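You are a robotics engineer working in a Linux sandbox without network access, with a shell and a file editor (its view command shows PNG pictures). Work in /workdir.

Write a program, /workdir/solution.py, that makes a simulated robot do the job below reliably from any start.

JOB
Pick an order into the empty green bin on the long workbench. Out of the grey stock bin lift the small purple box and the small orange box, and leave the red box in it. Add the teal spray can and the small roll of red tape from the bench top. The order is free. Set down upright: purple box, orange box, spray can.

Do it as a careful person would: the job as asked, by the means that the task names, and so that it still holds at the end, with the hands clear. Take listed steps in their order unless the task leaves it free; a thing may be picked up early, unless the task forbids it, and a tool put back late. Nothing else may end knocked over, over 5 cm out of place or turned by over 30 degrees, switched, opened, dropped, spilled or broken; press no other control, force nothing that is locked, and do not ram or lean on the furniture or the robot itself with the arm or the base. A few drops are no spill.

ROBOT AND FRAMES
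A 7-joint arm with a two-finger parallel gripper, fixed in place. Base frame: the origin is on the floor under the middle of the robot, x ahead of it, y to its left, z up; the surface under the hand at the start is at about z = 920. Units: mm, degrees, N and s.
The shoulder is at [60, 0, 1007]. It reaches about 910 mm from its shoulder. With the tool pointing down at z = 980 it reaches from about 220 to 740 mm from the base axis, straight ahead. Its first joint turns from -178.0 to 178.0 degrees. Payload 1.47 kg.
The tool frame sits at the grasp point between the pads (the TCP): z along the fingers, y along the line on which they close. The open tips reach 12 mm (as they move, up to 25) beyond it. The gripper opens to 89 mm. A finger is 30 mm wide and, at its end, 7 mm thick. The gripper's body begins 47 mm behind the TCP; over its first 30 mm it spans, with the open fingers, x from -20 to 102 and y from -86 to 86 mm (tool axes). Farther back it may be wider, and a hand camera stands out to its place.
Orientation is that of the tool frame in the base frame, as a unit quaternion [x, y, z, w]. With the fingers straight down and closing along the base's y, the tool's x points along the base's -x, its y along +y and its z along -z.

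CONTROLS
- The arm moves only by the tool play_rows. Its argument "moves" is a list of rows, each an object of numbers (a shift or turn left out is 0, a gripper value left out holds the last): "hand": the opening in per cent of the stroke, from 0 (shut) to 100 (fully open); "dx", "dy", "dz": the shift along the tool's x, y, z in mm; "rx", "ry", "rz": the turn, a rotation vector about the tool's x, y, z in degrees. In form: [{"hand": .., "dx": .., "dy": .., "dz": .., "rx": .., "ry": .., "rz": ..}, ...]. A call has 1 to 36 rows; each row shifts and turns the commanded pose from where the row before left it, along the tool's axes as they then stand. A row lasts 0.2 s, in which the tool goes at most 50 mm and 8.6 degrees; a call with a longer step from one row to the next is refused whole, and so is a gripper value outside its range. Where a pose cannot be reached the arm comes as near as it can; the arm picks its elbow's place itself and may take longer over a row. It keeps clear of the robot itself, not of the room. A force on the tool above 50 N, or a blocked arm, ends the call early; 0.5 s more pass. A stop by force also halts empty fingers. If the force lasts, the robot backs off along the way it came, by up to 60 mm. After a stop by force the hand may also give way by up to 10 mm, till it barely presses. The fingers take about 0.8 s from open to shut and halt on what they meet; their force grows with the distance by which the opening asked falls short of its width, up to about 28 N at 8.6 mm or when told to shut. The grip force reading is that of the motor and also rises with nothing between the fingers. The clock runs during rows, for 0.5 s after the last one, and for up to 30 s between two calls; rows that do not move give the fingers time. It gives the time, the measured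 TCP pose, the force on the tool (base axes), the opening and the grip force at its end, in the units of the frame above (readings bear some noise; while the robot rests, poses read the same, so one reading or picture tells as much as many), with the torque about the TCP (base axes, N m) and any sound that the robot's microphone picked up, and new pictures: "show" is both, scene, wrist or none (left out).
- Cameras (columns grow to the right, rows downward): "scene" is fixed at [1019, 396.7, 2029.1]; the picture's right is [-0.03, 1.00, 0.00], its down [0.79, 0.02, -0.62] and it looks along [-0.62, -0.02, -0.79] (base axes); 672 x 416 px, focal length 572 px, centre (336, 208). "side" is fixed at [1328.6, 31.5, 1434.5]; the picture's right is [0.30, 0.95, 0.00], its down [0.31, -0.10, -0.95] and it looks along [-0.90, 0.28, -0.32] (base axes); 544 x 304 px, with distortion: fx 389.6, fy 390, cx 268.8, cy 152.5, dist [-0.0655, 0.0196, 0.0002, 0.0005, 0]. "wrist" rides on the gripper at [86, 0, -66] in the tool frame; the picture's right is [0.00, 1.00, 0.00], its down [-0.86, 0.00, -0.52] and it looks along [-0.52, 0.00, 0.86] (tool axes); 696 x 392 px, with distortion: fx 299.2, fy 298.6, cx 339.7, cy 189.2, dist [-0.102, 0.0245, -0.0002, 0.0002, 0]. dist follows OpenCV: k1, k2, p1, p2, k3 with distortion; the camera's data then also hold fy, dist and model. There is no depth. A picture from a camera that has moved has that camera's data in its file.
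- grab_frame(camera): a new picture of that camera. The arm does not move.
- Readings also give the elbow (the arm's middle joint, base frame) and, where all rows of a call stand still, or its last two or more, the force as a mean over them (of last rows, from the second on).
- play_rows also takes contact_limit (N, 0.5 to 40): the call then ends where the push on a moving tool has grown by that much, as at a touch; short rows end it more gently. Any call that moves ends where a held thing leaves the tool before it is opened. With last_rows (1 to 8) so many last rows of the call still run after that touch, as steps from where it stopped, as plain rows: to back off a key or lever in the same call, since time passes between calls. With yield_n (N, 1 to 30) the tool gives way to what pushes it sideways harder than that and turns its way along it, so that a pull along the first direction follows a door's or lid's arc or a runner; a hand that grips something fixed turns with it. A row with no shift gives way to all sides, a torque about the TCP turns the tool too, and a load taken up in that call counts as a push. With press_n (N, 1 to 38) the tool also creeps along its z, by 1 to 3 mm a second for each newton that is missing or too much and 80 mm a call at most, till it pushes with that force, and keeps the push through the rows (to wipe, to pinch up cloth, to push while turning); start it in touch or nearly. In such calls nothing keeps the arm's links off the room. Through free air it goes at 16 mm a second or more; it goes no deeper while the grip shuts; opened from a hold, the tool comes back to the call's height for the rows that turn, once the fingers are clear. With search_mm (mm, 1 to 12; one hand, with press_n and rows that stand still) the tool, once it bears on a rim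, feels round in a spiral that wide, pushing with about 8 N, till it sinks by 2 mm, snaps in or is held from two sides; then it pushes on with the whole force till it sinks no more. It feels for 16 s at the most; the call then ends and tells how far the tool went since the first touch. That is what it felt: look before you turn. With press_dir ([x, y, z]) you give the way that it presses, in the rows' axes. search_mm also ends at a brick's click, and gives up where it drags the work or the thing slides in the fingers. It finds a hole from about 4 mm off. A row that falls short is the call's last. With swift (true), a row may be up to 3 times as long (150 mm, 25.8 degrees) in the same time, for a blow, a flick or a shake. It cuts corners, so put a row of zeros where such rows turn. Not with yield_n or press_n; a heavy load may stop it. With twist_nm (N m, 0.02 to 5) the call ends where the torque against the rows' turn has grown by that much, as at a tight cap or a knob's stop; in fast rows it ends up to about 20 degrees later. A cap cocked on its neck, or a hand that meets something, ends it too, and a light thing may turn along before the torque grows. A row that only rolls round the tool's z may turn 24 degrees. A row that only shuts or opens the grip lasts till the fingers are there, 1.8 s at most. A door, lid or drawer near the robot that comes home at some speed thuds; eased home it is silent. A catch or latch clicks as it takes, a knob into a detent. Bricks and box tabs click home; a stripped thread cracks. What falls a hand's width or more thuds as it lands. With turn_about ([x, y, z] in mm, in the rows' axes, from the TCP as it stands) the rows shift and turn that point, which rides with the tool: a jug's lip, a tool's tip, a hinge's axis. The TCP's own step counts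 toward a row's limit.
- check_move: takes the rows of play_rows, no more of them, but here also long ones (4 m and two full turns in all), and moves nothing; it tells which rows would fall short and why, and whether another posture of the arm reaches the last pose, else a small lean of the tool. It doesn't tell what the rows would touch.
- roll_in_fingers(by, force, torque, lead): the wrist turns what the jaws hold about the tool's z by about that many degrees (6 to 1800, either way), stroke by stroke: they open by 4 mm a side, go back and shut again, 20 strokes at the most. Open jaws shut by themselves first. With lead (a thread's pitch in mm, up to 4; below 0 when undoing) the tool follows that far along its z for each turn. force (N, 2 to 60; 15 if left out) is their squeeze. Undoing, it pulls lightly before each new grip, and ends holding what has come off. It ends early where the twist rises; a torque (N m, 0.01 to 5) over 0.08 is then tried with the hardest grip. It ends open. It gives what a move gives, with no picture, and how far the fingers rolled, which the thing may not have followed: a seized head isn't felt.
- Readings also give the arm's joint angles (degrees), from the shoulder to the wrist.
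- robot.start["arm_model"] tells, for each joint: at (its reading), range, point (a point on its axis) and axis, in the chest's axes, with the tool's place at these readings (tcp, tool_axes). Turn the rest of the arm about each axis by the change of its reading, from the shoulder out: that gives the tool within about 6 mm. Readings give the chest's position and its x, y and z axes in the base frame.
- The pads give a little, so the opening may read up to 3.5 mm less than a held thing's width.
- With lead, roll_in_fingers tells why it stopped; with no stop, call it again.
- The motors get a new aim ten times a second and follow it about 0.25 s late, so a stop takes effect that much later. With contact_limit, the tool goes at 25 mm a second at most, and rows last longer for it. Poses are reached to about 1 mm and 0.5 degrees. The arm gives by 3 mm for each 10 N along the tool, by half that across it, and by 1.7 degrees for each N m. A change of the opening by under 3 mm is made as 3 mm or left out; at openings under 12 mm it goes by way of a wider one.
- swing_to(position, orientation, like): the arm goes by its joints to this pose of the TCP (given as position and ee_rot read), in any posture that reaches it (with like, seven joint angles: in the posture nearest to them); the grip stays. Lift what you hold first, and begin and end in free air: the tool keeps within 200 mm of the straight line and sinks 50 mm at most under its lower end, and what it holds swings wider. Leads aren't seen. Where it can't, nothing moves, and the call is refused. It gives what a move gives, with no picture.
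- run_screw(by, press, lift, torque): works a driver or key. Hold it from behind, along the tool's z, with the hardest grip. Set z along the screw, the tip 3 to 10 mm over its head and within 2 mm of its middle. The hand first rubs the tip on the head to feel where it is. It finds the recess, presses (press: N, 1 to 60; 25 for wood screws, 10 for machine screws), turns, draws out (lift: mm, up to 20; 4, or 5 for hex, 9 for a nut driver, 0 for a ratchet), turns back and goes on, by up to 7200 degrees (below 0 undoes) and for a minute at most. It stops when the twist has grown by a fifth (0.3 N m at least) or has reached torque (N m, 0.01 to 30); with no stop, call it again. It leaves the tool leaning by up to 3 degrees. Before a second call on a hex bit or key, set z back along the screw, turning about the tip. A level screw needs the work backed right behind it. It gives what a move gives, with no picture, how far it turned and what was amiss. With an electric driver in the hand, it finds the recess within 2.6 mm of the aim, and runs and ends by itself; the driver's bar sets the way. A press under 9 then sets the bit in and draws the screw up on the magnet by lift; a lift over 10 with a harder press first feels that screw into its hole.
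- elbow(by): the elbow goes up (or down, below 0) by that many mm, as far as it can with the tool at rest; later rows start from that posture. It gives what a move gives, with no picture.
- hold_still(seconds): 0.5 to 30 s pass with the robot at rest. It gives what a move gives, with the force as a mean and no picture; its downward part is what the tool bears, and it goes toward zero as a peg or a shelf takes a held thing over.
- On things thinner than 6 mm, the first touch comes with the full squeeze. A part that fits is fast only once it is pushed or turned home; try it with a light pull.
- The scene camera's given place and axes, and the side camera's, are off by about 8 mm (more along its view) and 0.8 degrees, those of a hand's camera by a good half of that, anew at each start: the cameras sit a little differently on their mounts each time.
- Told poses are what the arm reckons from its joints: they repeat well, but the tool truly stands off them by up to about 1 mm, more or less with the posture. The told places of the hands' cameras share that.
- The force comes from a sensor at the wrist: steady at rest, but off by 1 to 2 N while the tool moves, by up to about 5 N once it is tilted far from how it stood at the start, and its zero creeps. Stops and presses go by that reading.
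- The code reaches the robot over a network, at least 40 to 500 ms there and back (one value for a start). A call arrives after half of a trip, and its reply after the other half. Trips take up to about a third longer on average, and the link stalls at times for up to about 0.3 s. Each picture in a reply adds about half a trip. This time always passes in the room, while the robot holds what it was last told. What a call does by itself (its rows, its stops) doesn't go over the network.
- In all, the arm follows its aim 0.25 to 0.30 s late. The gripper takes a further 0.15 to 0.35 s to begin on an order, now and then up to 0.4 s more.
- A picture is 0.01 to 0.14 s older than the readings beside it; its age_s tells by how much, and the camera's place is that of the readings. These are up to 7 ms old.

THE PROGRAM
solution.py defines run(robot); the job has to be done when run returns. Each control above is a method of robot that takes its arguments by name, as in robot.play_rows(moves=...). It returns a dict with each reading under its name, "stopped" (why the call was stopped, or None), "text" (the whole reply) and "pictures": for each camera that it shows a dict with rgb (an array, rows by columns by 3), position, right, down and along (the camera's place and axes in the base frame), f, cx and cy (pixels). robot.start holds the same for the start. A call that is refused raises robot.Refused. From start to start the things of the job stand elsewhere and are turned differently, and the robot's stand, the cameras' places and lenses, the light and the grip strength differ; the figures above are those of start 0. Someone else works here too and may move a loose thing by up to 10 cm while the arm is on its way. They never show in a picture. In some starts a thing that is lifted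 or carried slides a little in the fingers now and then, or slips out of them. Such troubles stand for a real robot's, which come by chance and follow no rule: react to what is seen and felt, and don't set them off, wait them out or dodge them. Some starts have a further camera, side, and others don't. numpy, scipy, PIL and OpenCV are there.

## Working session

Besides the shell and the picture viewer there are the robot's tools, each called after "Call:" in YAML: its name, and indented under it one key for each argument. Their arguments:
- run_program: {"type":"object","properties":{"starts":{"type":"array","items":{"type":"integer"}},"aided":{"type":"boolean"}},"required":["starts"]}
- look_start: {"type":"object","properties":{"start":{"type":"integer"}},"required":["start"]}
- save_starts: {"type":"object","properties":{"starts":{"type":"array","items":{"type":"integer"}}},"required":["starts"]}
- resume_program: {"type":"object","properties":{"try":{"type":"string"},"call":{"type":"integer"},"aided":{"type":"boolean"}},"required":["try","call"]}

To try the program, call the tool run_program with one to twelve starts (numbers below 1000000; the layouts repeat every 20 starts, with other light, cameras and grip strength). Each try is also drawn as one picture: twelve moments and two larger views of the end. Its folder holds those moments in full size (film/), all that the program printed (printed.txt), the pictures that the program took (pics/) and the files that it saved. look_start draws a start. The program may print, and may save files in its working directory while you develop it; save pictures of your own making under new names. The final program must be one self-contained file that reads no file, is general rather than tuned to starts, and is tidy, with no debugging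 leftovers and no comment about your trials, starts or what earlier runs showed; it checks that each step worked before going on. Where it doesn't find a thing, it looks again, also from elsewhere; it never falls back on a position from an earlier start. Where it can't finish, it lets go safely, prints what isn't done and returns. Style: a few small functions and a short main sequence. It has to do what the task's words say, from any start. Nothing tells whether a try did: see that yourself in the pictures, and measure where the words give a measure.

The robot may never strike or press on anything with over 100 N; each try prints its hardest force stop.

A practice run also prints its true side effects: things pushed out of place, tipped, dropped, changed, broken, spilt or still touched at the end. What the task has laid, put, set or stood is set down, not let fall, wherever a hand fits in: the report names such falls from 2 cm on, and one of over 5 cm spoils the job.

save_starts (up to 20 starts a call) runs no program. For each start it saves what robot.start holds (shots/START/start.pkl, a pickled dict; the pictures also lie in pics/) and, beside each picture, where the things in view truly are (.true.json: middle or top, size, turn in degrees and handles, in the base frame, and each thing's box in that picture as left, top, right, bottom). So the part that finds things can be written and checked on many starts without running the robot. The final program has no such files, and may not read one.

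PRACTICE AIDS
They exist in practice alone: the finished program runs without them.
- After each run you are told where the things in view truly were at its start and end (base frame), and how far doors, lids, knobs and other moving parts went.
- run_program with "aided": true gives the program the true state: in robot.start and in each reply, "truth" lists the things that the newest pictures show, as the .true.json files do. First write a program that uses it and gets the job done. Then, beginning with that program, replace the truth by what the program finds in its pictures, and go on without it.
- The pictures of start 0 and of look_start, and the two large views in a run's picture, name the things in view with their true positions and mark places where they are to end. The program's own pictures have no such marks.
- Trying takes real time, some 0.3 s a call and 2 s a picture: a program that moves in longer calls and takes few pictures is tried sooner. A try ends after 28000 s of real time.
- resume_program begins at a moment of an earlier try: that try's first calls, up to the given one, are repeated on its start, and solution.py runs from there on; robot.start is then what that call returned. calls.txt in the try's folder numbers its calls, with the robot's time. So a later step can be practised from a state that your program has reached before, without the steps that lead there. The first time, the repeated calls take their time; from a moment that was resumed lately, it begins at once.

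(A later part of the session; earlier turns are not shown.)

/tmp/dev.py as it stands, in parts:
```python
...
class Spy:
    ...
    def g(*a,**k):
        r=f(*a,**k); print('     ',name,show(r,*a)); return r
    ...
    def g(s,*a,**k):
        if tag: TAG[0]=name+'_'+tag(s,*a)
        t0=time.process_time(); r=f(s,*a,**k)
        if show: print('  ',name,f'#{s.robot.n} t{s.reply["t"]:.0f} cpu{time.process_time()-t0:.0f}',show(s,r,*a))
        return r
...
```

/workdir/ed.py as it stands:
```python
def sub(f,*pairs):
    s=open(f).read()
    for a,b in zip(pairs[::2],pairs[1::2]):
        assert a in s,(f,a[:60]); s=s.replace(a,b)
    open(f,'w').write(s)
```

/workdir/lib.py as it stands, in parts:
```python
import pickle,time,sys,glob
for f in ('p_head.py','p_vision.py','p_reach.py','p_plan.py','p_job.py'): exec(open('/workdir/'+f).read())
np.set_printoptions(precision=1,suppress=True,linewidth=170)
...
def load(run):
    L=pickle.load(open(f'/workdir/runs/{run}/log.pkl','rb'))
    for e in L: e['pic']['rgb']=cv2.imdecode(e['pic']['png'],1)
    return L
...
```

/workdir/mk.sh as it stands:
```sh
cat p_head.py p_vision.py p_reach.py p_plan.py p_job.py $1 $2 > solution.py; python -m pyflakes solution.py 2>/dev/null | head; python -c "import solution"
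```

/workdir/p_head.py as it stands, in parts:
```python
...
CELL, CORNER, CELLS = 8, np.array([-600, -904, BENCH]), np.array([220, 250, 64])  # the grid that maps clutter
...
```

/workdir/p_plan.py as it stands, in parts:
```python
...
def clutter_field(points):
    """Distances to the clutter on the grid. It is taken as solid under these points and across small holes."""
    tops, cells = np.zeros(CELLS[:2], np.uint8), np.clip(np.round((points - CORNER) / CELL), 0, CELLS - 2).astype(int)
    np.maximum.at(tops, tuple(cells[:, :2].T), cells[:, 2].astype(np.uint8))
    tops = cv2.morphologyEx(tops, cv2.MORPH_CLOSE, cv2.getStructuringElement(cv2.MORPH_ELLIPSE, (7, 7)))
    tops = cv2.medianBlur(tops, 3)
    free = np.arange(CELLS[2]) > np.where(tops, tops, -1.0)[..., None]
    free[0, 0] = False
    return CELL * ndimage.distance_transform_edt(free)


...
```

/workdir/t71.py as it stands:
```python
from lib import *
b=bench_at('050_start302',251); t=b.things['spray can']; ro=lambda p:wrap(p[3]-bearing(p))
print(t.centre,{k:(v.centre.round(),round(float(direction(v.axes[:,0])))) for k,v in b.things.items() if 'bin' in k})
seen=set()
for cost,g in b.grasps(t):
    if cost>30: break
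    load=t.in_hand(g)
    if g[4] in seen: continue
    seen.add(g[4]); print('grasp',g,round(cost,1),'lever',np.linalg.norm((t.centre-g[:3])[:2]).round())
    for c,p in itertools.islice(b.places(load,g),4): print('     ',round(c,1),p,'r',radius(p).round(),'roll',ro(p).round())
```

```bash
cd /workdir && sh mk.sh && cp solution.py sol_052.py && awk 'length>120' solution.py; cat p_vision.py
```

```text
# ---------------------------------------------------------------- seeing

class View:
    """A picture with its camera: mount is the shift and turn from its told place, cast its colour for white."""

    def __init__(self, picture, mount=np.zeros(6), cast=np.ones(3), bins=()):
        self.picture, self.rgb, self.cast, self.bins, self.masks = picture, picture["rgb"], cast, bins, {}
        told = np.array([picture["right"], picture["down"], picture["along"]]).T
        self.position = picture["position"] + told @ mount[:3]
        self.axes = Rotation.from_matrix(told).as_matrix() @ turn(mount[3:])
        self.lens = np.array([[picture["f"], 0, picture["cx"]],
                              [0, picture.get("fy", picture["f"]), picture["cy"]], [0, 0, 1]])
        self.distortion = np.array(picture.get("dist", np.zeros(5)), float)

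    def pixels(self, points):
        local = (points - self.position) @ self.axes
        flat = local[..., :2] / np.maximum(local[..., 2:], 1)
        r2 = np.minimum((flat ** 2).sum(-1, keepdims=True), 9)
        bent = flat * (1 + self.distortion[0] * r2 + self.distortion[1] * r2 ** 2)
        return bent * self.lens.diagonal()[:2] + self.lens[:2, 2] - 0.5

    def rays(self, pixels):
        flat = cv2.undistortPoints(np.reshape(pixels, (-1, 1, 2)) + 0.5, self.lens, self.distortion)[:, 0]
        return unit(np.c_[flat, np.ones(len(flat))] @ self.axes.T)

    def on_plane(self, pixels, height):
        rays = self.rays(pixels)
        return self.position + rays * (height - self.position[2]) / np.minimum(rays[:, 2:], -0.01)

    def hides(self, points, name):
        """Whether the wall of a bin stands before these points of a thing."""
        sight = self.position - points
        exits = points + sight * np.clip((RIM - points[..., 2:]) / np.maximum(sight[..., 2:], 1), 0, 1)
        return np.any([box.holds(points) != box.holds(exits) for box in self.bins if box.name != name], 0)

    def mask(self, colour):
        """How far each pixel has this colour, from 0 to 1."""
        if colour not in self.masks:
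            self.masks[colour] = colour_mask(self.rgb / self.cast, colour)
        return self.masks[colour]

    def sample(self, colour, points):
        """The colour's mask where these points show; NaN outside the picture."""
        return ndimage.map_coordinates(self.mask(colour), self.pixels(points).T[::-1], order=1, cval=np.nan)


def colour_cast(pictures):
    """The colour in which a camera shows white: that of its palest pixels that are not burnt out."""
    pixels = np.vstack([cv2.GaussianBlur(picture["rgb"], (0, 0), 1.5).reshape(-1, 3) for picture in pictures])
    pixels = pixels[pixels.max(1) < 245]
    white = np.median(pixels[pixels.min(1) >= np.percentile(pixels.min(1), 90)], 0)
    return white / white[1]


def colour_mask(rgb, colour):
    image = cv2.GaussianBlur(rgb.astype(np.float32) / 255, (0, 0), 0.8)
    hue, saturation, value = cv2.split(cv2.cvtColor(image, cv2.COLOR_RGB2HSV))
    if colour == "white":
        return image.min(2)
    if colour == "grey":
        warmth = (image[..., 0] - image[..., 2]) / (value + 0.03)
        return np.clip((0.26 - warmth) / 0.16, 0, 1) * np.clip((0.4 - saturation) / 0.1, 0, 1)
    middle, spread, least = COLOURS[colour]
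    gate = np.clip((spread - abs(wrap(hue - middle))) / 4 + 0.5, 0, 1) * np.clip((saturation - least) / 0.1 + 0.5, 0, 1)
    chroma = gate * saturation * value
    return gate * chroma / np.maximum(cv2.dilate(chroma, np.ones((5, 5))), 0.04)


def outline_score(views, name, centres, turns, band):
    """For each pose of a thing, the share of its borders with its colour inside and not outside."""
    points, piece, face, beyond = borders(name)
    colour, found, expected = KINDS[name][1], 0, 0
    for view in views:
        eyes = np.einsum("nij,ni->nj", turns, view.position - centres)
        grazing = 0.2 * np.linalg.norm(eyes, axis=1, keepdims=True)
        facing = [eyes @ normals.T - (points * normals).sum(1) > grazing for normals in (face, beyond)]
        pose, k = np.nonzero(facing[0] & ~facing[1])
        sight = points[k] - eyes[pose]
        distance = np.linalg.norm(sight, axis=1, keepdims=True)
        outward = np.cross(sight / distance, piece[k])
        place = centres[pose] + np.einsum("nij,nj->ni", turns[pose], points[k])
        step = np.einsum("nij,nj->ni", turns[pose], unit(outward)) * np.maximum(band, 2 * distance / view.lens[0, 0])
        contrast = view.sample(colour, place - step) - view.sample(colour, place + step)
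        shown, weight = ~(np.isnan(contrast) | view.hides(place, name)), np.linalg.norm(outward, axis=1)
        found += np.bincount(pose, weight * np.where(shown, contrast, 0), len(centres))
        expected += np.bincount(pose, weight * np.where(shown, 1, 0.3), len(centres)) + 20
    return found / expected


def fit(views, guess, spread, frame=np.eye(3), others=None):
    """The best pose near the guess, or near the others; spread gives shifts and turns along frame's axes."""
    centres, turns = others or (guess.centre[None], guess.axes[None])
    spread = np.array(spread, float)
    while spread.max() > 0.2:
        parents, steps = RANDOM.integers(len(centres), size=120), RANDOM.normal(size=(120, 6)) * spread
        centres = np.r_[centres, centres[parents] + steps[:, :3] @ frame.T]
        turns = np.r_[turns, turn(steps[:, 3:] @ frame.T) @ turns[parents]]
        scores = outline_score(views, guess.name, centres, turns, np.clip(spread[:3].max() * 0.7, 1, guess.half[1] / 4))
        best = np.argsort(-scores)[:8]
        centres, turns, spread = centres[best], turns[best], spread * 0.7
    return Thing(guess.name, centres[0], turns[0], scores.max())


def blobs(view, name):
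    """The pixels of each of the largest patches of a thing's colour."""
    _, labels, stats, _ = cv2.connectedComponentsWithStats((view.mask(KINDS[name][1]) > 0.5).astype(np.uint8))
    return [np.argwhere(labels.T == k) for k in np.argsort(-stats[1:, 4])[:5] + 1 if stats[k, 4] > 40]


def cover(view, thing, blob):
    """The share of a blob that lies within the thing's coloured faces."""
    points, _, normals, _ = borders(thing.name)
    shown = points[((thing.local(view.position) - points) * normals).sum(1) > 0]
    canvas = np.zeros(view.rgb.shape[:2], np.uint8)
    if len(shown):
        corners = view.pixels(thing.centre + shown @ thing.axes.T).round().astype(np.int32)
        cv2.fillConvexPoly(canvas, cv2.convexHull(corners), 1)
    return canvas.T[tuple(blob.T)].mean()


def likelihood(view, points):
    """How well these points do for a thing that has a white label and cannot reach through the wall of a bin."""
    astride = any(0.1 < box.holds(points).mean() < 0.9 for box in view.bins)
    return np.nan_to_num(view.sample("white", points)).mean() - astride


def match(view, name, pixel, rest):
    """The best pose in which a thing, resting like this, covers this pixel."""
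    guess = Thing(name, np.zeros(3), rest)
    turns = turn(UP * RANDOM.uniform(0, 360, (1200, 1))) @ rest
    inside = np.einsum("nij,nj->ni", turns, RANDOM.uniform(-1, 1, (1200, 3)) * np.minimum(guess.half, 85))
    centres = view.on_plane(pixel, BENCH + abs(rest[2]) @ guess.half + inside[:, 2:]) - inside
    best = fit([view], guess, [12, 12, 0, 0, 0, 8], others=(centres, turns))
    if best.score < 0.3 or abs(rest[2, 2]) > 0.9:
        return best
    pivot, flip = view.on_plane(pixel, BENCH + best.height)[0], turn(180 * UP)
    twin = fit([view], Thing(name, pivot + flip @ (best.centre - pivot), flip @ best.axes), [8, 8, 0, 0, 0, 2])
    return max(best, twin, key=lambda thing: thing.score + likelihood(view, thing.balls()[:, :3]))


def find(views, name, ways):
    """The best match for a thing anywhere in the first view, in any of these ways to rest; upright if in doubt."""
    view, found = views[0], []
    patches = [view.lens[None, :2, 2].astype(int)] if name == "grey bin" else blobs(view, name)
    for blob, rest, _ in itertools.product(patches, ways, range(3 if "bin" in name else 1)):
        thing = match(view, name, blob.mean(0), rest)
        if thing.score > 0.15:
            thing = fit(views, thing, [4, 4, 0, 0, 0, 2])
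            found.append((thing.score + 0.05 * thing.axes[2, 2] + 0.4 * min(cover(view, thing, blob), 0.8), thing))
    return max(found, key=lambda pair: pair[0], default=(0, None))[1]


def loosened(views, thing):
    """The thing fitted anew, free to lean and to lie higher or lower."""
    ray = unit(thing.centre - views[0].position)
    return fit(views, thing, [20, 4, 4, 6, 6, 6], Rotation.align_vectors(ray, [1, 0, 0])[0].as_matrix())


def recognise(views, name, may_lean):
    """The thing if the views clearly show it: resting flat or, if that fits much better, leaning."""
    thing = find(views, name, rests(name))
    if may_lean and thing and thing.score < 0.7:
        guesses = [thing] + [find(views, name, [lean]) for lean in turn(LEANS)]
        free = max((loosened(views, guess) for guess in guesses if guess), key=lambda guess: guess.score)
        if free.score > max(thing.score + 0.12, 0.55):
            return free
    return thing if thing and thing.score > 0.45 else None


def track(view, thing):
    """The thing as this view shows it, near where it was or moved by a little; None if it is not clear."""
    seen = fit([view], thing, [4, 4, 0, 0, 0, 2])
    if seen.score < 0.4:
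        moved = find([view], thing.name, [thing.axes])
        if moved and moved.score > 0.5 and np.linalg.norm(moved.centre - thing.centre) < 130:
            return moved
    return seen if seen.score > 0.3 else None


def slide(view, thing, pose):
    """How far a thing has slid down between the pads of the tool at this pose; it may have swung as well."""
    across, along, swing, drop = grid([-2, 0, 2], [-1, 1], np.arange(-12, 13, 3), np.arange(-6, 41, 2)).T
    closing = axes(pose)[:, 1]
    turns, shifts = turn(np.outer(swing, closing)), np.c_[across, along, -drop] @ [np.cross(closing, UP), closing, UP]
    centres = pose[:3] + turns @ (thing.centre - pose[:3]) + shifts
    scores = outline_score([view], thing.name, centres, turns @ thing.axes, 2) - abs(drop) / 400 - abs(swing) / 100
    best = scores.argmax()
    slid = Thing(thing.name, centres[best], turns[best] @ thing.axes)
    covers_less = any(cover(view, slid, blob) < cover(view, thing, blob) - 0.1 for blob in blobs(view, thing.name)[:1])
    return 0 if scores[best] < 0.3 or covers_less else max(drop[best], 0)


def calibrate(pictures):
    """The wrist camera's mount that makes the rays to matched features meet."""
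    sift, views = cv2.SIFT_create(1500, contrastThreshold=0.015), [View(p) for p in pictures]
    features = [sift.detectAndCompute(cv2.cvtColor(v.rgb, cv2.COLOR_RGB2GRAY), None) for v in views]
    pairs = []
    for i, j in itertools.combinations(range(len(views)), 2):
        if min(len(features[i][0]), len(features[j][0])) < 2:
            continue
        good = [a for a, b in cv2.BFMatcher().knnMatch(features[i][1], features[j][1], k=2)
                if a.distance < 0.75 * b.distance
                and np.hypot(*np.subtract(features[i][0][a.queryIdx].pt, features[j][0][a.trainIdx].pt)) > 5]
        if good:
            pairs.append((i, j, np.array([features[i][0][m.queryIdx].pt for m in good]),
                          np.array([features[j][0][m.trainIdx].pt for m in good])))

    def misses(mount):
        """By how much each pair of rays misses each other, and the bench top."""
        moved, result = [View(p, mount) for p in pictures], [np.zeros((0, 2))]
        for i, j, here, there in pairs:
            a, b, apart = moved[i].rays(here), moved[j].rays(there), moved[j].position - moved[i].position
            across = np.cross(a, b)
            along = (np.cross(apart, b) * across).sum(1) / np.maximum((across ** 2).sum(1), 1e-6)
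            result.append(np.c_[unit(across) @ apart, (moved[i].position[2] + along * a[:, 2] - BENCH) / 2])
        return np.vstack(result)

    mount, doubt = np.zeros(6), np.array([3, 3, 5, 0.4, 0.4, 0.4])
    for limit in (20, 8, 4, 2.5):
        near = np.cumprod(abs(misses(mount)) < limit, axis=1) > 0
        mount = optimize.least_squares(lambda m: np.r_[misses(m)[near] / 2, m / doubt], mount,
                                       loss="soft_l1", f_scale=limit / 8).x
    return mount


def smooth_costs(costs):
    """Semi-global matching: sums the cheapest paths along rows and columns."""
    total = np.zeros_like(costs)
    for axis, step in itertools.product((0, 1), (1, -1)):
        lines, sums = costs.swapaxes(0, axis)[::step], total.swapaxes(0, axis)[::step]
        path = np.zeros_like(lines[0])
        for line, line_sum in zip(lines, sums):
            near = cv2.erode(path, np.ones((1, 3)))
            path = line + np.minimum(np.minimum(path, near + 2), 25)
            path -= path.min(1, keepdims=True)
            line_sum += path
    return total


def stereo_points(views):
    """Surface points seen in the first of five views; the others lie opposite in pairs around it."""
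    def texture(view):
        image = cv2.GaussianBlur(cv2.undistort(view.rgb, view.lens, view.distortion).astype(np.float32), (0, 0), 0.8)
        image = 40 * np.log(image + 25)
        grey = image.mean(2)
        return np.dstack([cv2.Sobel(grey, -1, 1, 0) / 2, cv2.Sobel(grey, -1, 0, 1) / 2, 0.4 * image[..., ::2]])

    middle, textures = views[0], [texture(v) for v in views]
    size, to_rays = middle.rgb.shape[1::-1], middle.axes @ np.linalg.inv(middle.lens)
    nearness = np.linspace(1 / 1100, 1 / 150, 96)
    costs = np.empty((*size[::-1], len(nearness)), np.float32)
    for k, inverse in enumerate(nearness):
        errors = []
        for view, image in zip(views[1:], textures[1:]):
            warp = view.lens @ view.axes.T @ (to_rays + np.outer(middle.position - view.position, [0, 0, inverse]))
            image = cv2.warpPerspective(image, warp, size, flags=cv2.INTER_LINEAR | cv2.WARP_INVERSE_MAP)
            errors.append(cv2.blur(np.minimum(cv2.transform(abs(image - textures[0]), np.ones((1, 4))), 16), (3, 3)))
        costs[..., k] = np.minimum(*errors[:2]) + np.minimum(*errors[2:])
    levels = cv2.medianBlur(smooth_costs(costs).argmin(2).astype(np.uint8), 5).astype(np.int16) + 1
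    cv2.filterSpeckles(levels, 0, 250, 1)
    steady = ndimage.maximum_filter(levels, 5) - ndimage.minimum_filter(levels, 5) <= 2
    costs, off = cv2.blur(costs, (7, 7)), abs(np.arange(len(nearness), dtype=np.int16) + 1 - levels[..., None])
    clear = costs.min(2, where=off > 2, initial=99) > 1.35 * costs.min(2, where=off == 0, initial=99)
    rows, columns = np.nonzero((levels > 1) & (levels < len(nearness)) & steady & clear)
    inverse = cv2.blur(nearness[np.maximum(levels - 1, 0)], (5, 5))[rows, columns, None]
    points = middle.position + np.c_[columns, rows, np.ones(len(rows))] @ to_rays.T / inverse
    cells, counts = np.unique(np.round(points / 8) * 8, axis=0, return_counts=True)
    return cells[(counts >= 3) & (radius(cells) > 230)]
```

Call:
run_program:
  starts: [285,287,288,289,290,291,292,293,294,295,326,342]

```text
start 285: the program ran to its end; ended at 438 s after 264 calls; force stops 0; side effects: none; picture: runs/052_start285/film.png
truly, at the start (base frame, mm): rivets box middle [420.0, 230.0, 965.0], turned 180.0 degrees; green parts bin top [371.0, -269.0, 923.0], turned -179.0 degrees; wall anchors box middle [420.0, 370.0, 965.0], turned 180.0 degrees; starting fluid spray can middle [640.0, -55.0, 1020.0], turned -141.0 degrees; electrical tape roll middle [282.0, 83.0, 929.0], turned -138.0 degrees; parts bin middle [460.0, 300.0, 980.0], turned 180.0 degrees; roofing nails box middle [510.0, 300.0, 965.0], turned 180.0 degrees; duct tape roll middle [748.0, 200.0, 1211.0], turned -90.0 degrees; friction tape roll middle [794.0, 200.0, 1211.0], turned -90.0 degrees; parts bin middle [371.0, -269.0, 980.0], turned -179.0 degrees
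truly, at the end (base frame, mm): rivets box middle [334.0, -200.0, 965.0], turned -179.0 degrees; green parts bin top [371.0, -269.0, 923.0], turned -179.0 degrees; wall anchors box middle [338.0, -341.0, 965.0], turned -179.0 degrees; starting fluid spray can middle [419.0, -268.0, 1023.0], turned -149.0 degrees; electrical tape roll middle [348.0, -269.0, 932.0], turned -179.0 degrees; parts bin middle [371.0, -269.0, 980.0], turned -179.0 degrees
tape: it has moved
tape: it slipped out of the hand

start 287: the program ran to its end; ended at 334 s after 214 calls; force stops 0; side effects: none; picture: runs/052_start287/film.png
truly, at the start (base frame, mm): rivets box middle [134.0, 601.0, 965.0], turned -135.0 degrees; green parts bin top [406.0, 262.0, 923.0], turned 44.0 degrees; wall anchors box middle [35.0, 700.0, 965.0], turned -135.0 degrees; starting fluid spray can middle [574.0, 472.0, 1020.0], turned 54.0 degrees; electrical tape roll middle [312.0, 530.0, 929.0], turned 36.0 degrees
truly, at the end (base frame, mm): rivets box middle [331.0, 287.0, 965.0], turned -137.0 degrees; green parts bin top [406.0, 262.0, 923.0], turned 44.0 degrees; wall anchors box middle [428.0, 186.0, 965.0], turned -135.0 degrees; starting fluid spray can middle [440.0, 293.0, 1023.0], turned 56.0 degrees; electrical tape roll middle [386.0, 243.0, 932.0], turned 15.0 degrees; parts bin middle [406.0, 262.0, 980.0], turned 44.0 degrees

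start 288: the program did not end by itself; ended at 108 s after 72 calls; force stops 0; side effects: none; picture: runs/052_start288/film.png
truly, at the start (base frame, mm): rivets box middle [170.0, 566.0, 965.0], turned -135.0 degrees; green parts bin top [468.0, 427.0, 923.0], turned 50.0 degrees; wall anchors box middle [71.0, 665.0, 965.0], turned -135.0 degrees; starting fluid spray can middle [734.0, 371.0, 1020.0], turned 57.0 degrees; electrical tape roll middle [175.0, 367.0, 929.0], turned 122.0 degrees; parts bin middle [468.0, 427.0, 980.0], turned 50.0 degrees; parts bin middle [148.0, 643.0, 980.0], turned -135.0 degrees
truly, at the end (base frame, mm): rivets box middle [170.0, 566.0, 965.0], turned -135.0 degrees; green parts bin top [468.0, 427.0, 923.0], turned 50.0 degrees; wall anchors box middle [71.0, 665.0, 965.0], turned -135.0 degrees; starting fluid spray can middle [734.0, 371.0, 1020.0], turned 57.0 degrees; electrical tape roll middle [175.0, 367.0, 929.0], turned 122.0 degrees; parts bin middle [468.0, 427.0, 980.0], turned 50.0 degrees

start 289: the program ran to its end; ended at 387 s after 211 calls; force stops 0; side effects: none; picture: runs/052_start289/film.png
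truly, at the start (base frame, mm): rivets box middle [134.0, 460.0, 965.0], turned -135.0 degrees; green parts bin top [368.0, 185.0, 923.0], turned 49.0 degrees; wall anchors box middle [35.0, 559.0, 965.0], turned -135.0 degrees; starting fluid spray can middle [549.0, 270.0, 1020.0], turned -40.0 degrees; electrical tape roll middle [278.0, 394.0, 929.0], turned -113.0 degrees; parts bin middle [113.0, 537.0, 980.0], turned -135.0 degrees; roofing nails box middle [148.0, 573.0, 965.0], turned -135.0 degrees; duct tape roll middle [387.0, 670.0, 1211.0], turned -45.0 degrees; parts bin middle [368.0, 185.0, 980.0], turned 49.0 degrees
truly, at the end (base frame, mm): rivets box middle [293.0, 204.0, 965.0], turned -131.0 degrees; green parts bin top [368.0, 185.0, 923.0], turned 49.0 degrees; wall anchors box middle [396.0, 111.0, 965.0], turned -131.0 degrees; starting fluid spray can middle [399.0, 222.0, 1023.0], turned -35.0 degrees; electrical tape roll middle [350.0, 164.0, 932.0], turned -71.0 degrees; parts bin middle [368.0, 185.0, 980.0], turned 49.0 degrees

start 290: the program ran to its end; ended at 402 s after 217 calls; force stops 0; side effects: none; picture: runs/052_start290/film.png
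truly, at the start (base frame, mm): rivets box middle [99.0, 495.0, 965.0], turned -135.0 degrees; green parts bin top [381.0, 234.0, 923.0], turned 149.0 degrees; wall anchors box middle [0.0, 594.0, 965.0], turned -135.0 degrees; starting fluid spray can middle [466.0, 489.0, 1020.0], turned -24.0 degrees; electrical tape roll middle [-4.0, 420.0, 929.0], turned 139.0 degrees; parts bin middle [78.0, 573.0, 980.0], turned -135.0 degrees; roofing nails box middle [113.0, 608.0, 965.0], turned -135.0 degrees; duct tape roll middle [352.0, 706.0, 1211.0], turned -45.0 degrees
truly, at the end (base frame, mm): rivets box middle [388.0, 314.0, 965.0], turned 148.0 degrees; green parts bin top [381.0, 234.0, 923.0], turned 149.0 degrees; wall anchors box middle [315.0, 192.0, 965.0], turned 148.0 degrees; starting fluid spray can middle [423.0, 209.0, 1023.0], turned -47.0 degrees; electrical tape roll middle [361.0, 247.0, 932.0], turned -35.0 degrees; parts bin middle [381.0, 234.0, 980.0], turned 149.0 degrees

start 291: the program ran to its end; ended at 503 s after 317 calls; force stops 0; side effects: none; picture: runs/052_start291/film.png
truly, at the start (base frame, mm): rivets box middle [99.0, 566.0, 965.0], turned -135.0 degrees; green parts bin top [406.0, 158.0, 923.0], turned -137.0 degrees; wall anchors box middle [0.0, 665.0, 965.0], turned -135.0 degrees; starting fluid spray can middle [462.0, 491.0, 1020.0], turned -5.0 degrees; electrical tape roll middle [105.0, 397.0, 929.0], turned 173.0 degrees; parts bin middle [78.0, 643.0, 980.0], turned -135.0 degrees; roofing nails box middle [113.0, 679.0, 965.0], turned -135.0 degrees; parts bin middle [406.0, 158.0, 980.0], turned -137.0 degrees
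truly, at the end (base frame, mm): rivets box middle [346.0, 221.0, 965.0], turned 133.0 degrees; green parts bin top [406.0, 159.0, 923.0], turned -137.0 degrees; wall anchors box middle [430.0, 84.0, 965.0], turned -137.0 degrees; starting fluid spray can middle [439.0, 190.0, 1023.0], turned -28.0 degrees; electrical tape roll middle [387.0, 141.0, 932.0], turned 118.0 degrees; parts bin middle [406.0, 159.0, 980.0], turned -137.0 degrees
tape: it has moved
purple box: it slid in the fingers
purple box: it slipped out of the hand

start 292: the program ran to its end; ended at 446 s after 291 calls; force stops 0; side effects: none; picture: runs/052_start292/film.png
truly, at the start (base frame, mm): rivets box middle [134.0, 530.0, 965.0], turned -135.0 degrees; green parts bin top [389.0, 290.0, 923.0], turned -135.0 degrees; wall anchors box middle [35.0, 629.0, 965.0], turned -135.0 degrees; starting fluid spray can middle [461.0, 516.0, 1020.0], turned 8.0 degrees; electrical tape roll middle [140.0, 363.0, 929.0], turned 60.0 degrees; parts bin middle [389.0, 290.0, 980.0], turned -135.0 degrees; duct tape roll middle [387.0, 741.0, 1211.0], turned -45.0 degrees; parts bin middle [113.0, 608.0, 980.0], turned -135.0 degrees; roofing nails box middle [148.0, 643.0, 965.0], turned -135.0 degrees; friction tape roll middle [420.0, 774.0, 1211.0], turned -45.0 degrees
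truly, at the end (base frame, mm): rivets box middle [314.0, 314.0, 965.0], turned -135.0 degrees; green parts bin top [389.0, 290.0, 923.0], turned -135.0 degrees; wall anchors box middle [413.0, 215.0, 965.0], turned -135.0 degrees; starting fluid spray can middle [422.0, 325.0, 1023.0], turned 0.0 degrees; electrical tape roll middle [371.0, 271.0, 932.0], turned 85.0 degrees; parts bin middle [389.0, 290.0, 980.0], turned -135.0 degrees
tape: it slipped out of the hand
spray can: it slid in the fingers

start 293: the program ran to its end; ended at 386 s after 227 calls; force stops 0; side effects: none; picture: runs/052_start293/film.png
truly, at the start (base frame, mm): rivets box middle [170.0, 495.0, 965.0], turned -135.0 degrees; green parts bin top [483.0, 96.0, 923.0], turned 53.0 degrees; wall anchors box middle [71.0, 594.0, 965.0], turned -135.0 degrees; starting fluid spray can middle [452.0, 487.0, 1020.0], turned 157.0 degrees; electrical tape roll middle [303.0, 402.0, 929.0], turned 51.0 degrees; parts bin middle [483.0, 96.0, 980.0], turned 53.0 degrees
truly, at the end (base frame, mm): rivets box middle [409.0, 146.0, 965.0], turned 143.0 degrees; green parts bin top [483.0, 96.0, 923.0], turned 53.0 degrees; wall anchors box middle [519.0, 26.0, 965.0], turned -127.0 degrees; starting fluid spray can middle [511.0, 132.0, 1023.0], turned 144.0 degrees; electrical tape roll middle [470.0, 77.0, 932.0], turned 53.0 degrees; parts bin middle [483.0, 96.0, 980.0], turned 53.0 degrees
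purple box: it slipped out of the hand

start 294: the program ran to its end; ended at 406 s after 225 calls; force stops 0; side effects: none; picture: runs/052_start294/film.png
truly, at the start (base frame, mm): rivets box middle [99.0, 495.0, 965.0], turned -135.0 degrees; green parts bin top [334.0, 275.0, 923.0], turned -61.0 degrees; wall anchors box middle [0.0, 594.0, 965.0], turned -135.0 degrees; starting fluid spray can middle [663.0, 301.0, 1020.0], turned -119.0 degrees; electrical tape roll middle [84.0, 316.0, 929.0], turned -35.0 degrees; parts bin middle [334.0, 275.0, 980.0], turned -61.0 degrees
truly, at the end (base frame, mm): rivets box middle [268.0, 220.0, 965.0], turned -151.0 degrees; green parts bin top [334.0, 275.0, 923.0], turned -61.0 degrees; wall anchors box middle [415.0, 302.0, 965.0], turned -152.0 degrees; starting fluid spray can middle [312.0, 315.0, 1023.0], turned -102.0 degrees; electrical tape roll middle [347.0, 253.0, 932.0], turned -65.0 degrees; parts bin middle [334.0, 275.0, 980.0], turned -61.0 degrees

start 295: the program ran to its end; ended at 402 s after 213 calls; force stops 0; side effects: none; picture: runs/052_start295/film.png
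truly, at the start (base frame, mm): rivets box middle [205.0, 460.0, 965.0], turned -135.0 degrees; green parts bin top [489.0, 266.0, 923.0], turned 120.0 degrees; wall anchors box middle [106.0, 559.0, 965.0], turned -135.0 degrees; starting fluid spray can middle [720.0, 461.0, 1020.0], turned 68.0 degrees; electrical tape roll middle [206.0, 275.0, 929.0], turned 162.0 degrees; parts bin middle [489.0, 266.0, 980.0], turned 120.0 degrees
truly, at the end (base frame, mm): rivets box middle [412.0, 263.0, 965.0], turned -61.0 degrees; green parts bin top [489.0, 266.0, 923.0], turned 120.0 degrees; wall anchors box middle [534.0, 334.0, 965.0], turned 119.0 degrees; starting fluid spray can middle [515.0, 224.0, 1023.0], turned 63.0 degrees; electrical tape roll middle [480.0, 289.0, 932.0], turned 91.0 degrees; parts bin middle [489.0, 266.0, 980.0], turned 120.0 degrees; duct tape roll middle [458.0, 670.0, 1211.0], turned -45.0 degrees; marking spray can middle [782.0, 399.0, 1020.0], turned 39.0 degrees

start 326: the program ran to its end; ended at 388 s after 250 calls; force stops 0; side effects: none; picture: runs/052_start326/film.png
truly, at the start (base frame, mm): rivets box middle [170.0, 495.0, 965.0], turned -135.0 degrees; green parts bin top [378.0, 169.0, 923.0], turned -133.0 degrees; wall anchors box middle [71.0, 594.0, 965.0], turned -135.0 degrees; starting fluid spray can middle [778.0, 549.0, 1020.0], turned -85.0 degrees; electrical tape roll middle [296.0, 419.0, 929.0], turned 173.0 degrees; parts bin middle [378.0, 169.0, 980.0], turned -133.0 degrees; parts bin middle [148.0, 573.0, 980.0], turned -135.0 degrees; roofing nails box middle [184.0, 608.0, 965.0], turned -135.0 degrees
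truly, at the end (base frame, mm): rivets box middle [307.0, 194.0, 965.0], turned -133.0 degrees; green parts bin top [378.0, 169.0, 923.0], turned -133.0 degrees; wall anchors box middle [409.0, 97.0, 965.0], turned -133.0 degrees; starting fluid spray can middle [424.0, 211.0, 1023.0], turned -52.0 degrees; electrical tape roll middle [365.0, 150.0, 932.0], turned -142.0 degrees; parts bin middle [378.0, 169.0, 980.0], turned -133.0 degrees
tape: it slipped out of the hand

start 342: the program ran to its end; ended at 421 s after 263 calls; force stops 0; side effects: none; picture: runs/052_start342/film.png
truly, at the start (base frame, mm): rivets box middle [99.0, 495.0, 965.0], turned -135.0 degrees; green parts bin top [435.0, 94.0, 923.0], turned 40.0 degrees; wall anchors box middle [0.0, 594.0, 965.0], turned -135.0 degrees; starting fluid spray can middle [659.0, 561.0, 953.0], turned 148.0 degrees; electrical tape roll middle [163.0, 349.0, 929.0], turned -123.0 degrees; parts bin middle [78.0, 573.0, 980.0], turned -135.0 degrees; roofing nails box middle [113.0, 608.0, 965.0], turned -135.0 degrees
truly, at the end (base frame, mm): rivets box middle [362.0, 125.0, 965.0], turned -140.0 degrees; green parts bin top [435.0, 94.0, 923.0], turned 40.0 degrees; wall anchors box middle [452.0, 17.0, 965.0], turned -140.0 degrees; starting fluid spray can middle [471.0, 126.0, 1023.0], turned 104.0 degrees; electrical tape roll middle [413.0, 77.0, 932.0], turned 179.0 degrees; parts bin middle [435.0, 94.0, 980.0], turned 40.0 degrees
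```

```bash
cd /workdir; ls -la runs/052_start288 runs/052_start288/pics | head -80; cat runs/052_start288/printed.txt | tail -30; tail -12 runs/052_start288/calls.txt | cut -c1-300
```

```text
runs/052_start288:
total 1952
drwxr-xr-x   4 agent agent    4096 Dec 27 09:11 .
drwxr-xr-x 194 agent agent    4096 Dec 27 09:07 ..
-rw-r--r--   1 agent agent    1476 Jan  1  1970 calls.txt
drwxr-xr-x   2 agent agent    4096 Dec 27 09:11 film
-rw-r--r--   1 agent agent 1911617 Jan  1  1970 film.png
drwxr-xr-x   2 agent agent    4096 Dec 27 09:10 pics
-rw-r--r--   1 agent agent       0 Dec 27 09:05 printed.txt
-rw-r--r--   1 agent agent   61568 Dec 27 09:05 solution.py

runs/052_start288/pics:
total 12620
drwxr-xr-x 2 agent agent   4096 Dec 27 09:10 .
drwxr-xr-x 4 agent agent   4096 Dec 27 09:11 ..
-rw-r--r-- 1 agent agent    198 Jan  1  1970 000_scene.json
-rw-r--r-- 1 agent agent 431799 Jan  1  1970 000_scene.png
-rw-r--r-- 1 agent agent    277 Jan  1  1970 000_side.json
-rw-r--r-- 1 agent agent 286179 Jan  1  1970 000_side.png
-rw-r--r-- 1 agent agent    268 Jan  1  1970 000_wrist.json
-rw-r--r-- 1 agent agent 345624 Jan  1  1970 000_wrist.png
-rw-r--r-- 1 agent agent    269 Jan  1  1970 001_wrist.json
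-rw-r--r-- 1 agent agent 343419 Jan  1  1970 001_wrist.png
-rw-r--r-- 1 agent agent    276 Jan  1  1970 007_wrist.json
-rw-r--r-- 1 agent agent 377382 Jan  1  1970 007_wrist.png
-rw-r--r-- 1 agent agent    275 Jan  1  1970 013_wrist.json
-rw-r--r-- 1 agent agent 321263 Jan  1  1970 013_wrist.png
-rw-r--r-- 1 agent agent    272 Jan  1  1970 017_wrist.json
-rw-r--r-- 1 agent agent 347291 Jan  1  1970 017_wrist.png
-rw-r--r-- 1 agent agent    198 Jan  1  1970 018_scene.json
-rw-r--r-- 1 agent agent 436055 Jan  1  1970 018_scene.png
-rw-r--r-- 1 agent agent    277 Jan  1  1970 019_side.json
-rw-r--r-- 1 agent agent 285045 Jan  1  1970 019_side.png
-rw-r--r-- 1 agent agent    278 Jan  1  1970 025_wrist.json
-rw-r--r-- 1 agent agent 351375 Jan  1  1970 025_wrist.png
-rw-r--r-- 1 agent agent    278 Jan  1  1970 027_wrist.json
-rw-r--r-- 1 agent agent 340089 Jan  1  1970 027_wrist.png
-rw-r--r-- 1 agent agent    276 Jan  1  1970 029_wrist.json
-rw-r--r-- 1 agent agent 347692 Jan  1  1970 029_wrist.png
-rw-r--r-- 1 agent agent    276 Jan  1  1970 032_wrist.json
-rw-r--r-- 1 agent agent 342666 Jan  1  1970 032_wrist.png
-rw-r--r-- 1 agent agent    277 Jan  1  1970 034_wrist.json
-rw-r--r-- 1 agent agent 354459 Jan  1  1970 034_wrist.png
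-rw-r--r-- 1 agent agent    198 Jan  1  1970 035_scene.json
-rw-r--r-- 1 agent agent 433323 Jan  1  1970 035_scene.png
-rw-r--r-- 1 agent agent    277 Jan  1  1970 036_side.json
-rw-r--r-- 1 agent agent 285366 Jan  1  1970 036_side.png
-rw-r--r-- 1 agent agent    277 Jan  1  1970 041_wrist.json
-rw-r--r-- 1 agent agent 387014 Jan  1  1970 041_wrist.png
-rw-r--r-- 1 agent agent    274 Jan  1  1970 043_wrist.json
-rw-r--r-- 1 agent agent 384773 Jan  1  1970 043_wrist.png
-rw-r--r-- 1 agent agent    278 Jan  1  1970 046_wrist.json
-rw-r--r-- 1 agent agent 389358 Jan  1  1970 046_wrist.png
-rw-r--r-- 1 agent agent    274 Jan  1  1970 048_wrist.json
-rw-r--r-- 1 agent agent 384904 Jan  1  1970 048_wrist.png
-rw-r--r-- 1 agent agent    277 Jan  1  1970 050_wrist.json
-rw-r--r-- 1 agent agent 387631 Jan  1  1970 050_wrist.png
-rw-r--r-- 1 agent agent    198 Jan  1  1970 051_scene.json
-rw-r--r-- 1 agent agent 431291 Jan  1  1970 051_scene.png
-rw-r--r-- 1 agent agent    277 Jan  1  1970 052_side.json
-rw-r--r-- 1 agent agent 286278 Jan  1  1970 052_side.png
-rw-r--r-- 1 agent agent    276 Jan  1  1970 058_wrist.json
-rw-r--r-- 1 agent agent 369342 Jan  1  1970 058_wrist.png
-rw-r--r-- 1 agent agent    274 Jan  1  1970 060_wrist.json
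-rw-r--r-- 1 agent agent 378172 Jan  1  1970 060_wrist.png
-rw-r--r-- 1 agent agent    273 Jan  1  1970 063_wrist.json
-rw-r--r-- 1 agent agent 369140 Jan  1  1970 063_wrist.png
-rw-r--r-- 1 agent agent    274 Jan  1  1970 065_wrist.json
-rw-r--r-- 1 agent agent 366536 Jan  1  1970 065_wrist.png
-rw-r--r-- 1 agent agent    275 Jan  1  1970 067_wrist.json
-rw-r--r-- 1 agent agent 371455 Jan  1  1970 067_wrist.png
-rw-r--r-- 1 agent agent    198 Jan  1  1970 068_scene.json
-rw-r--r-- 1 agent agent 433656 Jan  1  1970 068_scene.png
-rw-r--r-- 1 agent agent    277 Jan  1  1970 069_side.json
-rw-r--r-- 1 agent agent 286055 Jan  1  1970 069_side.png
-rw-r--r-- 1 agent agent    277 Jan  1  1970 074_wrist.json
-rw-r--r-- 1 agent agent 375756 Jan  1  1970 074_wrist.png
-rw-r--r-- 1 agent agent    276 Jan  1  1970 076_wrist.json
-rw-r--r-- 1 agent agent 366392 Jan  1  1970 076_wrist.png
-rw-r--r-- 1 agent agent    278 Jan  1  1970 078_wrist.json
61 96.3 s check_move
62 97.4 s play_rows
63 100.5 s play_rows
64 100.6 s grab_frame
65 102.2 s play_rows
66 102.3 s grab_frame
67 104.1 s play_rows
68 104.2 s grab_frame
69 105.8 s play_rows
70 105.9 s grab_frame
71 107.5 s play_rows
72 107.6 s grab_frame
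```

View /workdir/runs/052_start288/film.png

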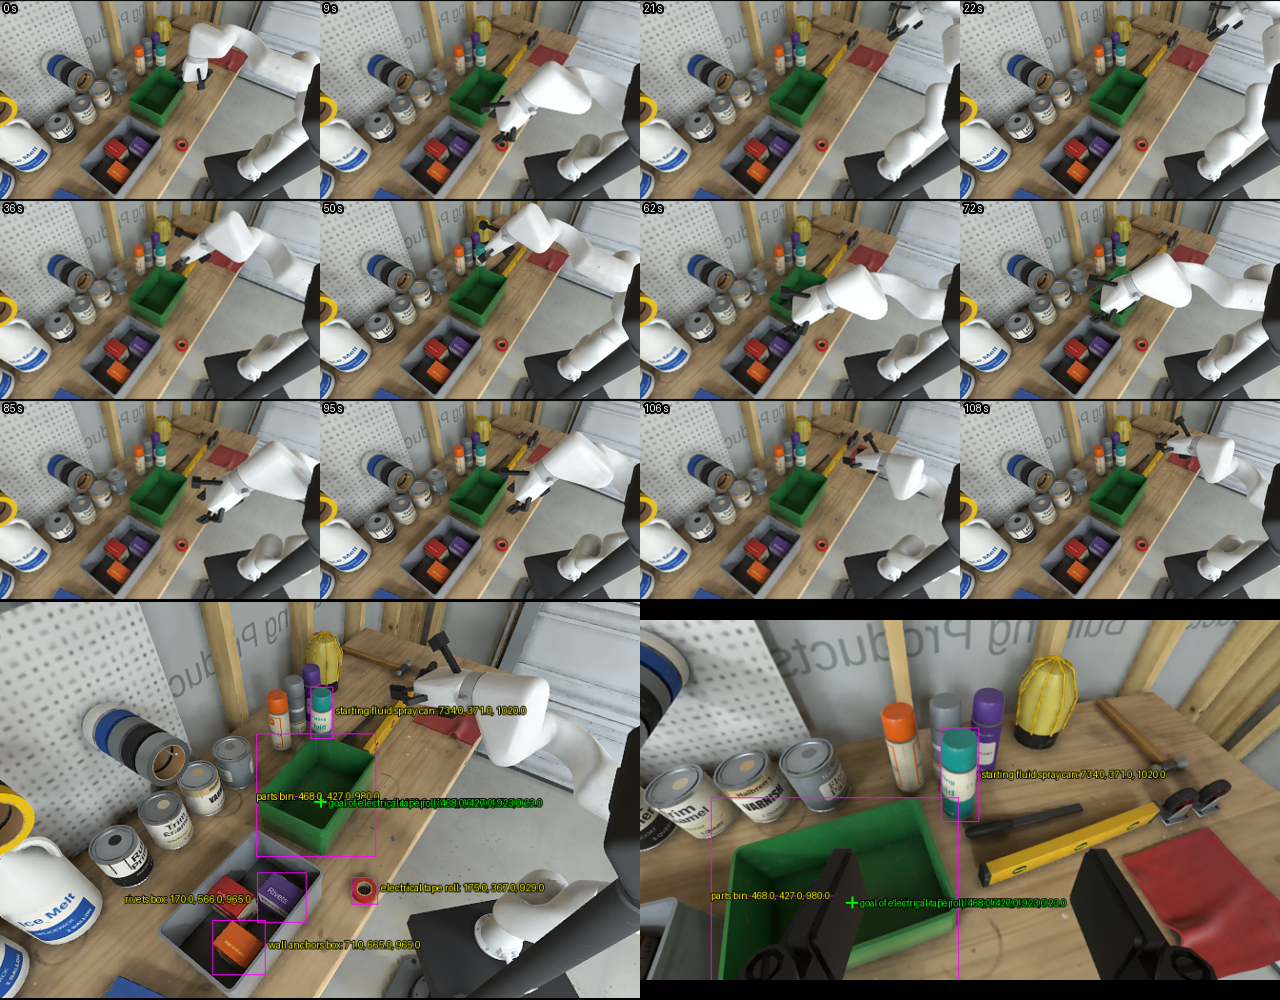

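```bash
cd /workdir && ls runs/052_start288/pics | tail -12; cat runs/052_start288/pics/082_wrist.json; cat runs/052_start288/calls.txt | tr '\n' ';' | cut -c1-1600; echo; free -m; nproc; ulimit -a | head -20; cat /sys/fs/cgroup/memory.max /sys/fs/cgroup/memory.events /sys/fs/cgroup/memory.peak 2>/dev/null; dmesg 2>/dev/null | tail -5; ls -la --time-style=full-iso runs/ | grep 052; df -h /workdir | tail -1
```

```text
069_side.json
069_side.png
074_wrist.json
074_wrist.png
076_wrist.json
076_wrist.png
078_wrist.json
078_wrist.png
081_wrist.json
081_wrist.png
083_wrist.json
083_wrist.png
1 0.3 s grab_frame;2 0.6 s check_move;3 2.3 s play_rows;4 8.6 s play_rows;5 10.0 s play_rows;6 10.2 s grab_frame;7 10.4 s check_move;8 11.7 s play_rows;9 14.6 s play_rows;10 15.9 s play_rows;11 16.0 s grab_frame;12 16.3 s check_move;13 20.7 s play_rows;14 20.9 s grab_frame;15 21.8 s grab_frame;16 22.0 s grab_frame;17 24.2 s check_move;18 25.3 s play_rows;19 29.7 s play_rows;20 30.8 s play_rows;21 31.0 s grab_frame;22 32.5 s play_rows;23 32.7 s grab_frame;24 34.4 s play_rows;25 34.6 s grab_frame;26 36.3 s play_rows;27 36.4 s grab_frame;28 38.2 s play_rows;29 38.3 s grab_frame;30 50.3 s grab_frame;31 50.5 s grab_frame;32 54.7 s check_move;33 55.8 s play_rows;34 58.7 s play_rows;35 58.8 s grab_frame;36 60.4 s play_rows;37 60.5 s grab_frame;38 62.2 s play_rows;39 62.4 s grab_frame;40 64.0 s play_rows;41 64.1 s grab_frame;42 65.8 s play_rows;43 66.0 s grab_frame;44 72.4 s grab_frame;45 72.6 s grab_frame;46 76.1 s check_move;47 77.3 s play_rows;48 79.8 s play_rows;49 81.1 s play_rows;50 81.3 s grab_frame;51 82.8 s play_rows;52 83.0 s grab_frame;53 85.0 s play_rows;54 85.2 s grab_frame;55 86.8 s play_rows;56 86.9 s grab_frame;57 88.7 s play_rows;58 88.8 s grab_frame;59 94.6 s grab_frame;60 94.9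 s grab_frame;61 96.3 s check_move;62 97.4 s play_rows;63 100.5 s play_rows;64 100.6 s grab_frame;65 102.2 s play_rows;66 102.3 s grab_frame;67 104.1 s play_rows;68 104.2 s grab_frame;69 105.8 s play_rows;70 105.9 s grab_frame;71 107.5 s play_rows;72 107.6 s grab_frame;

               total        used        free      shared  buff/cache   available
Mem:            3984         344        3585          13         278        3640
Swap:              0           0           0
2
real-time non-blocking time  (microseconds, -R) unlimited
core file size              (blocks, -c) 0
data seg size               (kbytes, -d) unlimited
scheduling priority                 (-e) 0
file size                   (blocks, -f) unlimited
pending signals                     (-i) 15873
max locked memory           (kbytes, -l) 8192
max memory size             (kbytes, -m) unlimited
open files                          (-n) 20000
pipe size                (512 bytes, -p) 8
POSIX message queues         (bytes, -q) 819200
real-time priority                  (-r) 0
stack size                  (kbytes, -s) 8192
cpu time                   (seconds, -t) unlimited
max user processes                  (-u) 15873
virtual memory              (kbytes, -v) unlimited
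file locks                          (-x) unlimited
drwxr-xr-x   4 agent agent 4096 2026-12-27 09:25:50.144254604 +0000 052_start285
drwxr-xr-x   4 agent agent 4096 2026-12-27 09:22:11.008263966 +0000 052_start287
drwxr-xr-x   4 agent agent 4096 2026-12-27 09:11:15.720291961 +0000 052_start288
drwxr-xr-x   4 agent agent 4096 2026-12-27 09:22:56.512262022 +0000 052_start289
drwxr-xr-x   4 agent agent 4096 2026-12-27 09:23:29.140260628 +0000 052_start290
drwxr-xr-x   4 agent agent 4096 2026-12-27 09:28:11.744248555 +0000 052_start291
drwxr-xr-x   4 agent agent 4096 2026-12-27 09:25:22.452255787 +0000 052_start292
drwxr-xr-x   4 agent agent 4096 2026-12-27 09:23:58.116259390 +0000 052_start293
drwxr-xr-x   4 agent agent 4096 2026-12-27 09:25:00.124256741 +0000 052_start294
drwxr-xr-x   4 agent agent 4096 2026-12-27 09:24:10.276258871 +0000 052_start295
drwxr-xr-x   4 agent agent 4096 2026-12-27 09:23:51.184259686 +0000 052_start326
drwxr-xr-x   4 agent agent 4096 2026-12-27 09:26:24.024253157 +0000 052_start342
/dev/vda        252G  9.2G   72G  12% /cat: runs/052_start288/pics/082_wrist.json: No such file or directory
```

```bash
cd /workdir && cat ed.py && cp p_vision.py p_vision_052.py && cp p_plan.py p_plan_052.py && cat > e72.py <<'E'
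from ed import sub
sub('p_vision.py','''    total = np.zeros_like(costs)
''','''    total = np.zeros(costs.shape, np.int16)
''')
sub('p_vision.py','''        path = np.zeros_like(lines[0])
''','''        path = np.zeros_like(sums[0])
''')
sub('p_vision.py','np.minimum(np.minimum(path, near + 2), 25)','np.minimum(np.minimum(path, near + 14), 175)')
sub('p_vision.py','''len(nearness)), np.float32)
''','''len(nearness)), np.uint8)
''')
sub('p_vision.py','''        costs[..., k] = np.minimum(*errors[:2]) + np.minimum(*errors[2:])
''','''        costs[..., k] = np.round(7 * (np.minimum(*errors[:2]) + np.minimum(*errors[2:])))
''')
sub('p_vision.py','''    costs, off = cv2.blur(costs, (7, 7)), abs(np.arange(len(nearness), dtype=np.int16) + 1 - levels[..., None])
    clear = costs.min(2, where=off > 2, initial=99) > 1.35 * costs.min(2, where=off == 0, initial=99)
''','''    costs, chosen = cv2.blur(costs, (7, 7)), levels[..., None] - 1
    least = np.take_along_axis(costs, chosen, 2)[..., 0]
    np.put_along_axis(costs, np.clip(chosen + np.arange(-2, 3), 0, len(nearness) - 1), 255, 2)
    clear = costs.min(2) > 1.35 * least
''')
sub('p_plan.py','''    tops = cv2.medianBlur(tops, 3)
    free = np.arange(CELLS[2]) > np.where(tops, tops, -1.0)[..., None]
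    free[0, 0] = False
    return CELL * ndimage.distance_transform_edt(free)
''','''    tops, heights = cv2.medianBlur(tops, 3), np.arange(CELLS[2], dtype=np.float32)[:, None, None]
    layers = np.uint8(tops < np.maximum(heights, 1))
    layers[:, 0, 0] = 0
    squares = np.array([cv2.distanceTransform(free, cv2.DIST_L2, cv2.DIST_MASK_PRECISE) ** 2 for free in layers])
    return CELL * np.sqrt(np.dstack([(squares + (heights - height) ** 2).min(0) for height in heights]))
''')
E
python e72.py; export OMP_NUM_THREADS=1; python t71.py pts_new.npy; cat > t72.py <<'E'
exec(open('lib.py').read())
a,b=np.load('pts_old.npy'),np.load('pts_new.npy'); A,B=set(map(tuple,a)),set(map(tuple,b)); print(len(A),len(B),len(A&B))
d=cKDTree(a).query(b)[0]; e=cKDTree(b).query(a)[0]; print((d>14).sum(),(e>14).sum(), b[d>14][:10], a[e>14][:10])
new=clutter_field; src=open('p_plan_052.py').read(); g=dict(globals()); exec(src,g)
for P in (a[a[:,2]>955],a[:0]):
    f,h=new(P),g['clutter_field'](P); print(f.shape,h.shape,f.dtype,abs(f-h).max(), abs(np.minimum(f,300)-np.minimum(h,300))[20:,20:].max())
E
python t72.py
```

```text
def sub(f,*pairs):
    s=open(f).read()
    for a,b in zip(pairs[::2],pairs[1::2]):
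        assert a in s,(f,a[:60]); s=s.replace(a,b)
    open(f,'w').write(s)
base 94
calibrate: peak 2 MB, maxrss 166 cur 116 cpu 1.1
recognise: peak 26 MB, maxrss 166 cur 148 cpu 1.0
[ 732.3  371.6 1020. ] 0.7957855709116822
recognise: peak 25 MB, maxrss 166 cur 154 cpu 0.7
[466.9 428.3 980. ] 0.6087641597710083
stereo: peak 106 MB, maxrss 246 cur 188 cpu 2.4
9585
bench: peak 43 MB, maxrss 246 cur 192 cpu 0.1
update: peak 43 MB, maxrss 246 cur 206 cpu 0.1
grasps: peak 16 MB, maxrss 246 cur 206 cpu 1.2
(np.float64(11.873195719905667), array([ 727. ,  368.7, 1088. ,   28.9,   35. ]))
places: peak 36 MB, maxrss 246 cur 206 cpu 0.3
(np.float64(7.594978655983647), array([ 463. ,  423.7, 1091. ,   49.7,   35. ]))
9574 9585 9226
8 9 [[1000.  344. 1072.]
 [1040.  368. 1104.]
 [1200. -136.  912.]
 [1624.  -96.  856.]
 [1656. -120.  856.]
 [1736. -248.  872.]
 [1752. -144.  920.]
 [1888. -328.  888.]] [[ 688.  640.  896.]
 [ 776.  736.  904.]
 [ 896.  640. 1160.]
 [1168.  -56.  928.]
 [1184.  344. 1120.]
 [1248.  152.  912.]
 [1512.  112. 1008.]
 [1528.  112.  984.]
 [1656. -104.  840.]]
(220, 250, 64) (220, 250, 64) float32 0.00011940923695874517 2.939997079920431e-05
(220, 250, 64) (220, 250, 64) float32 0.00012206904739286983 1.4821403397036192e-05
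```

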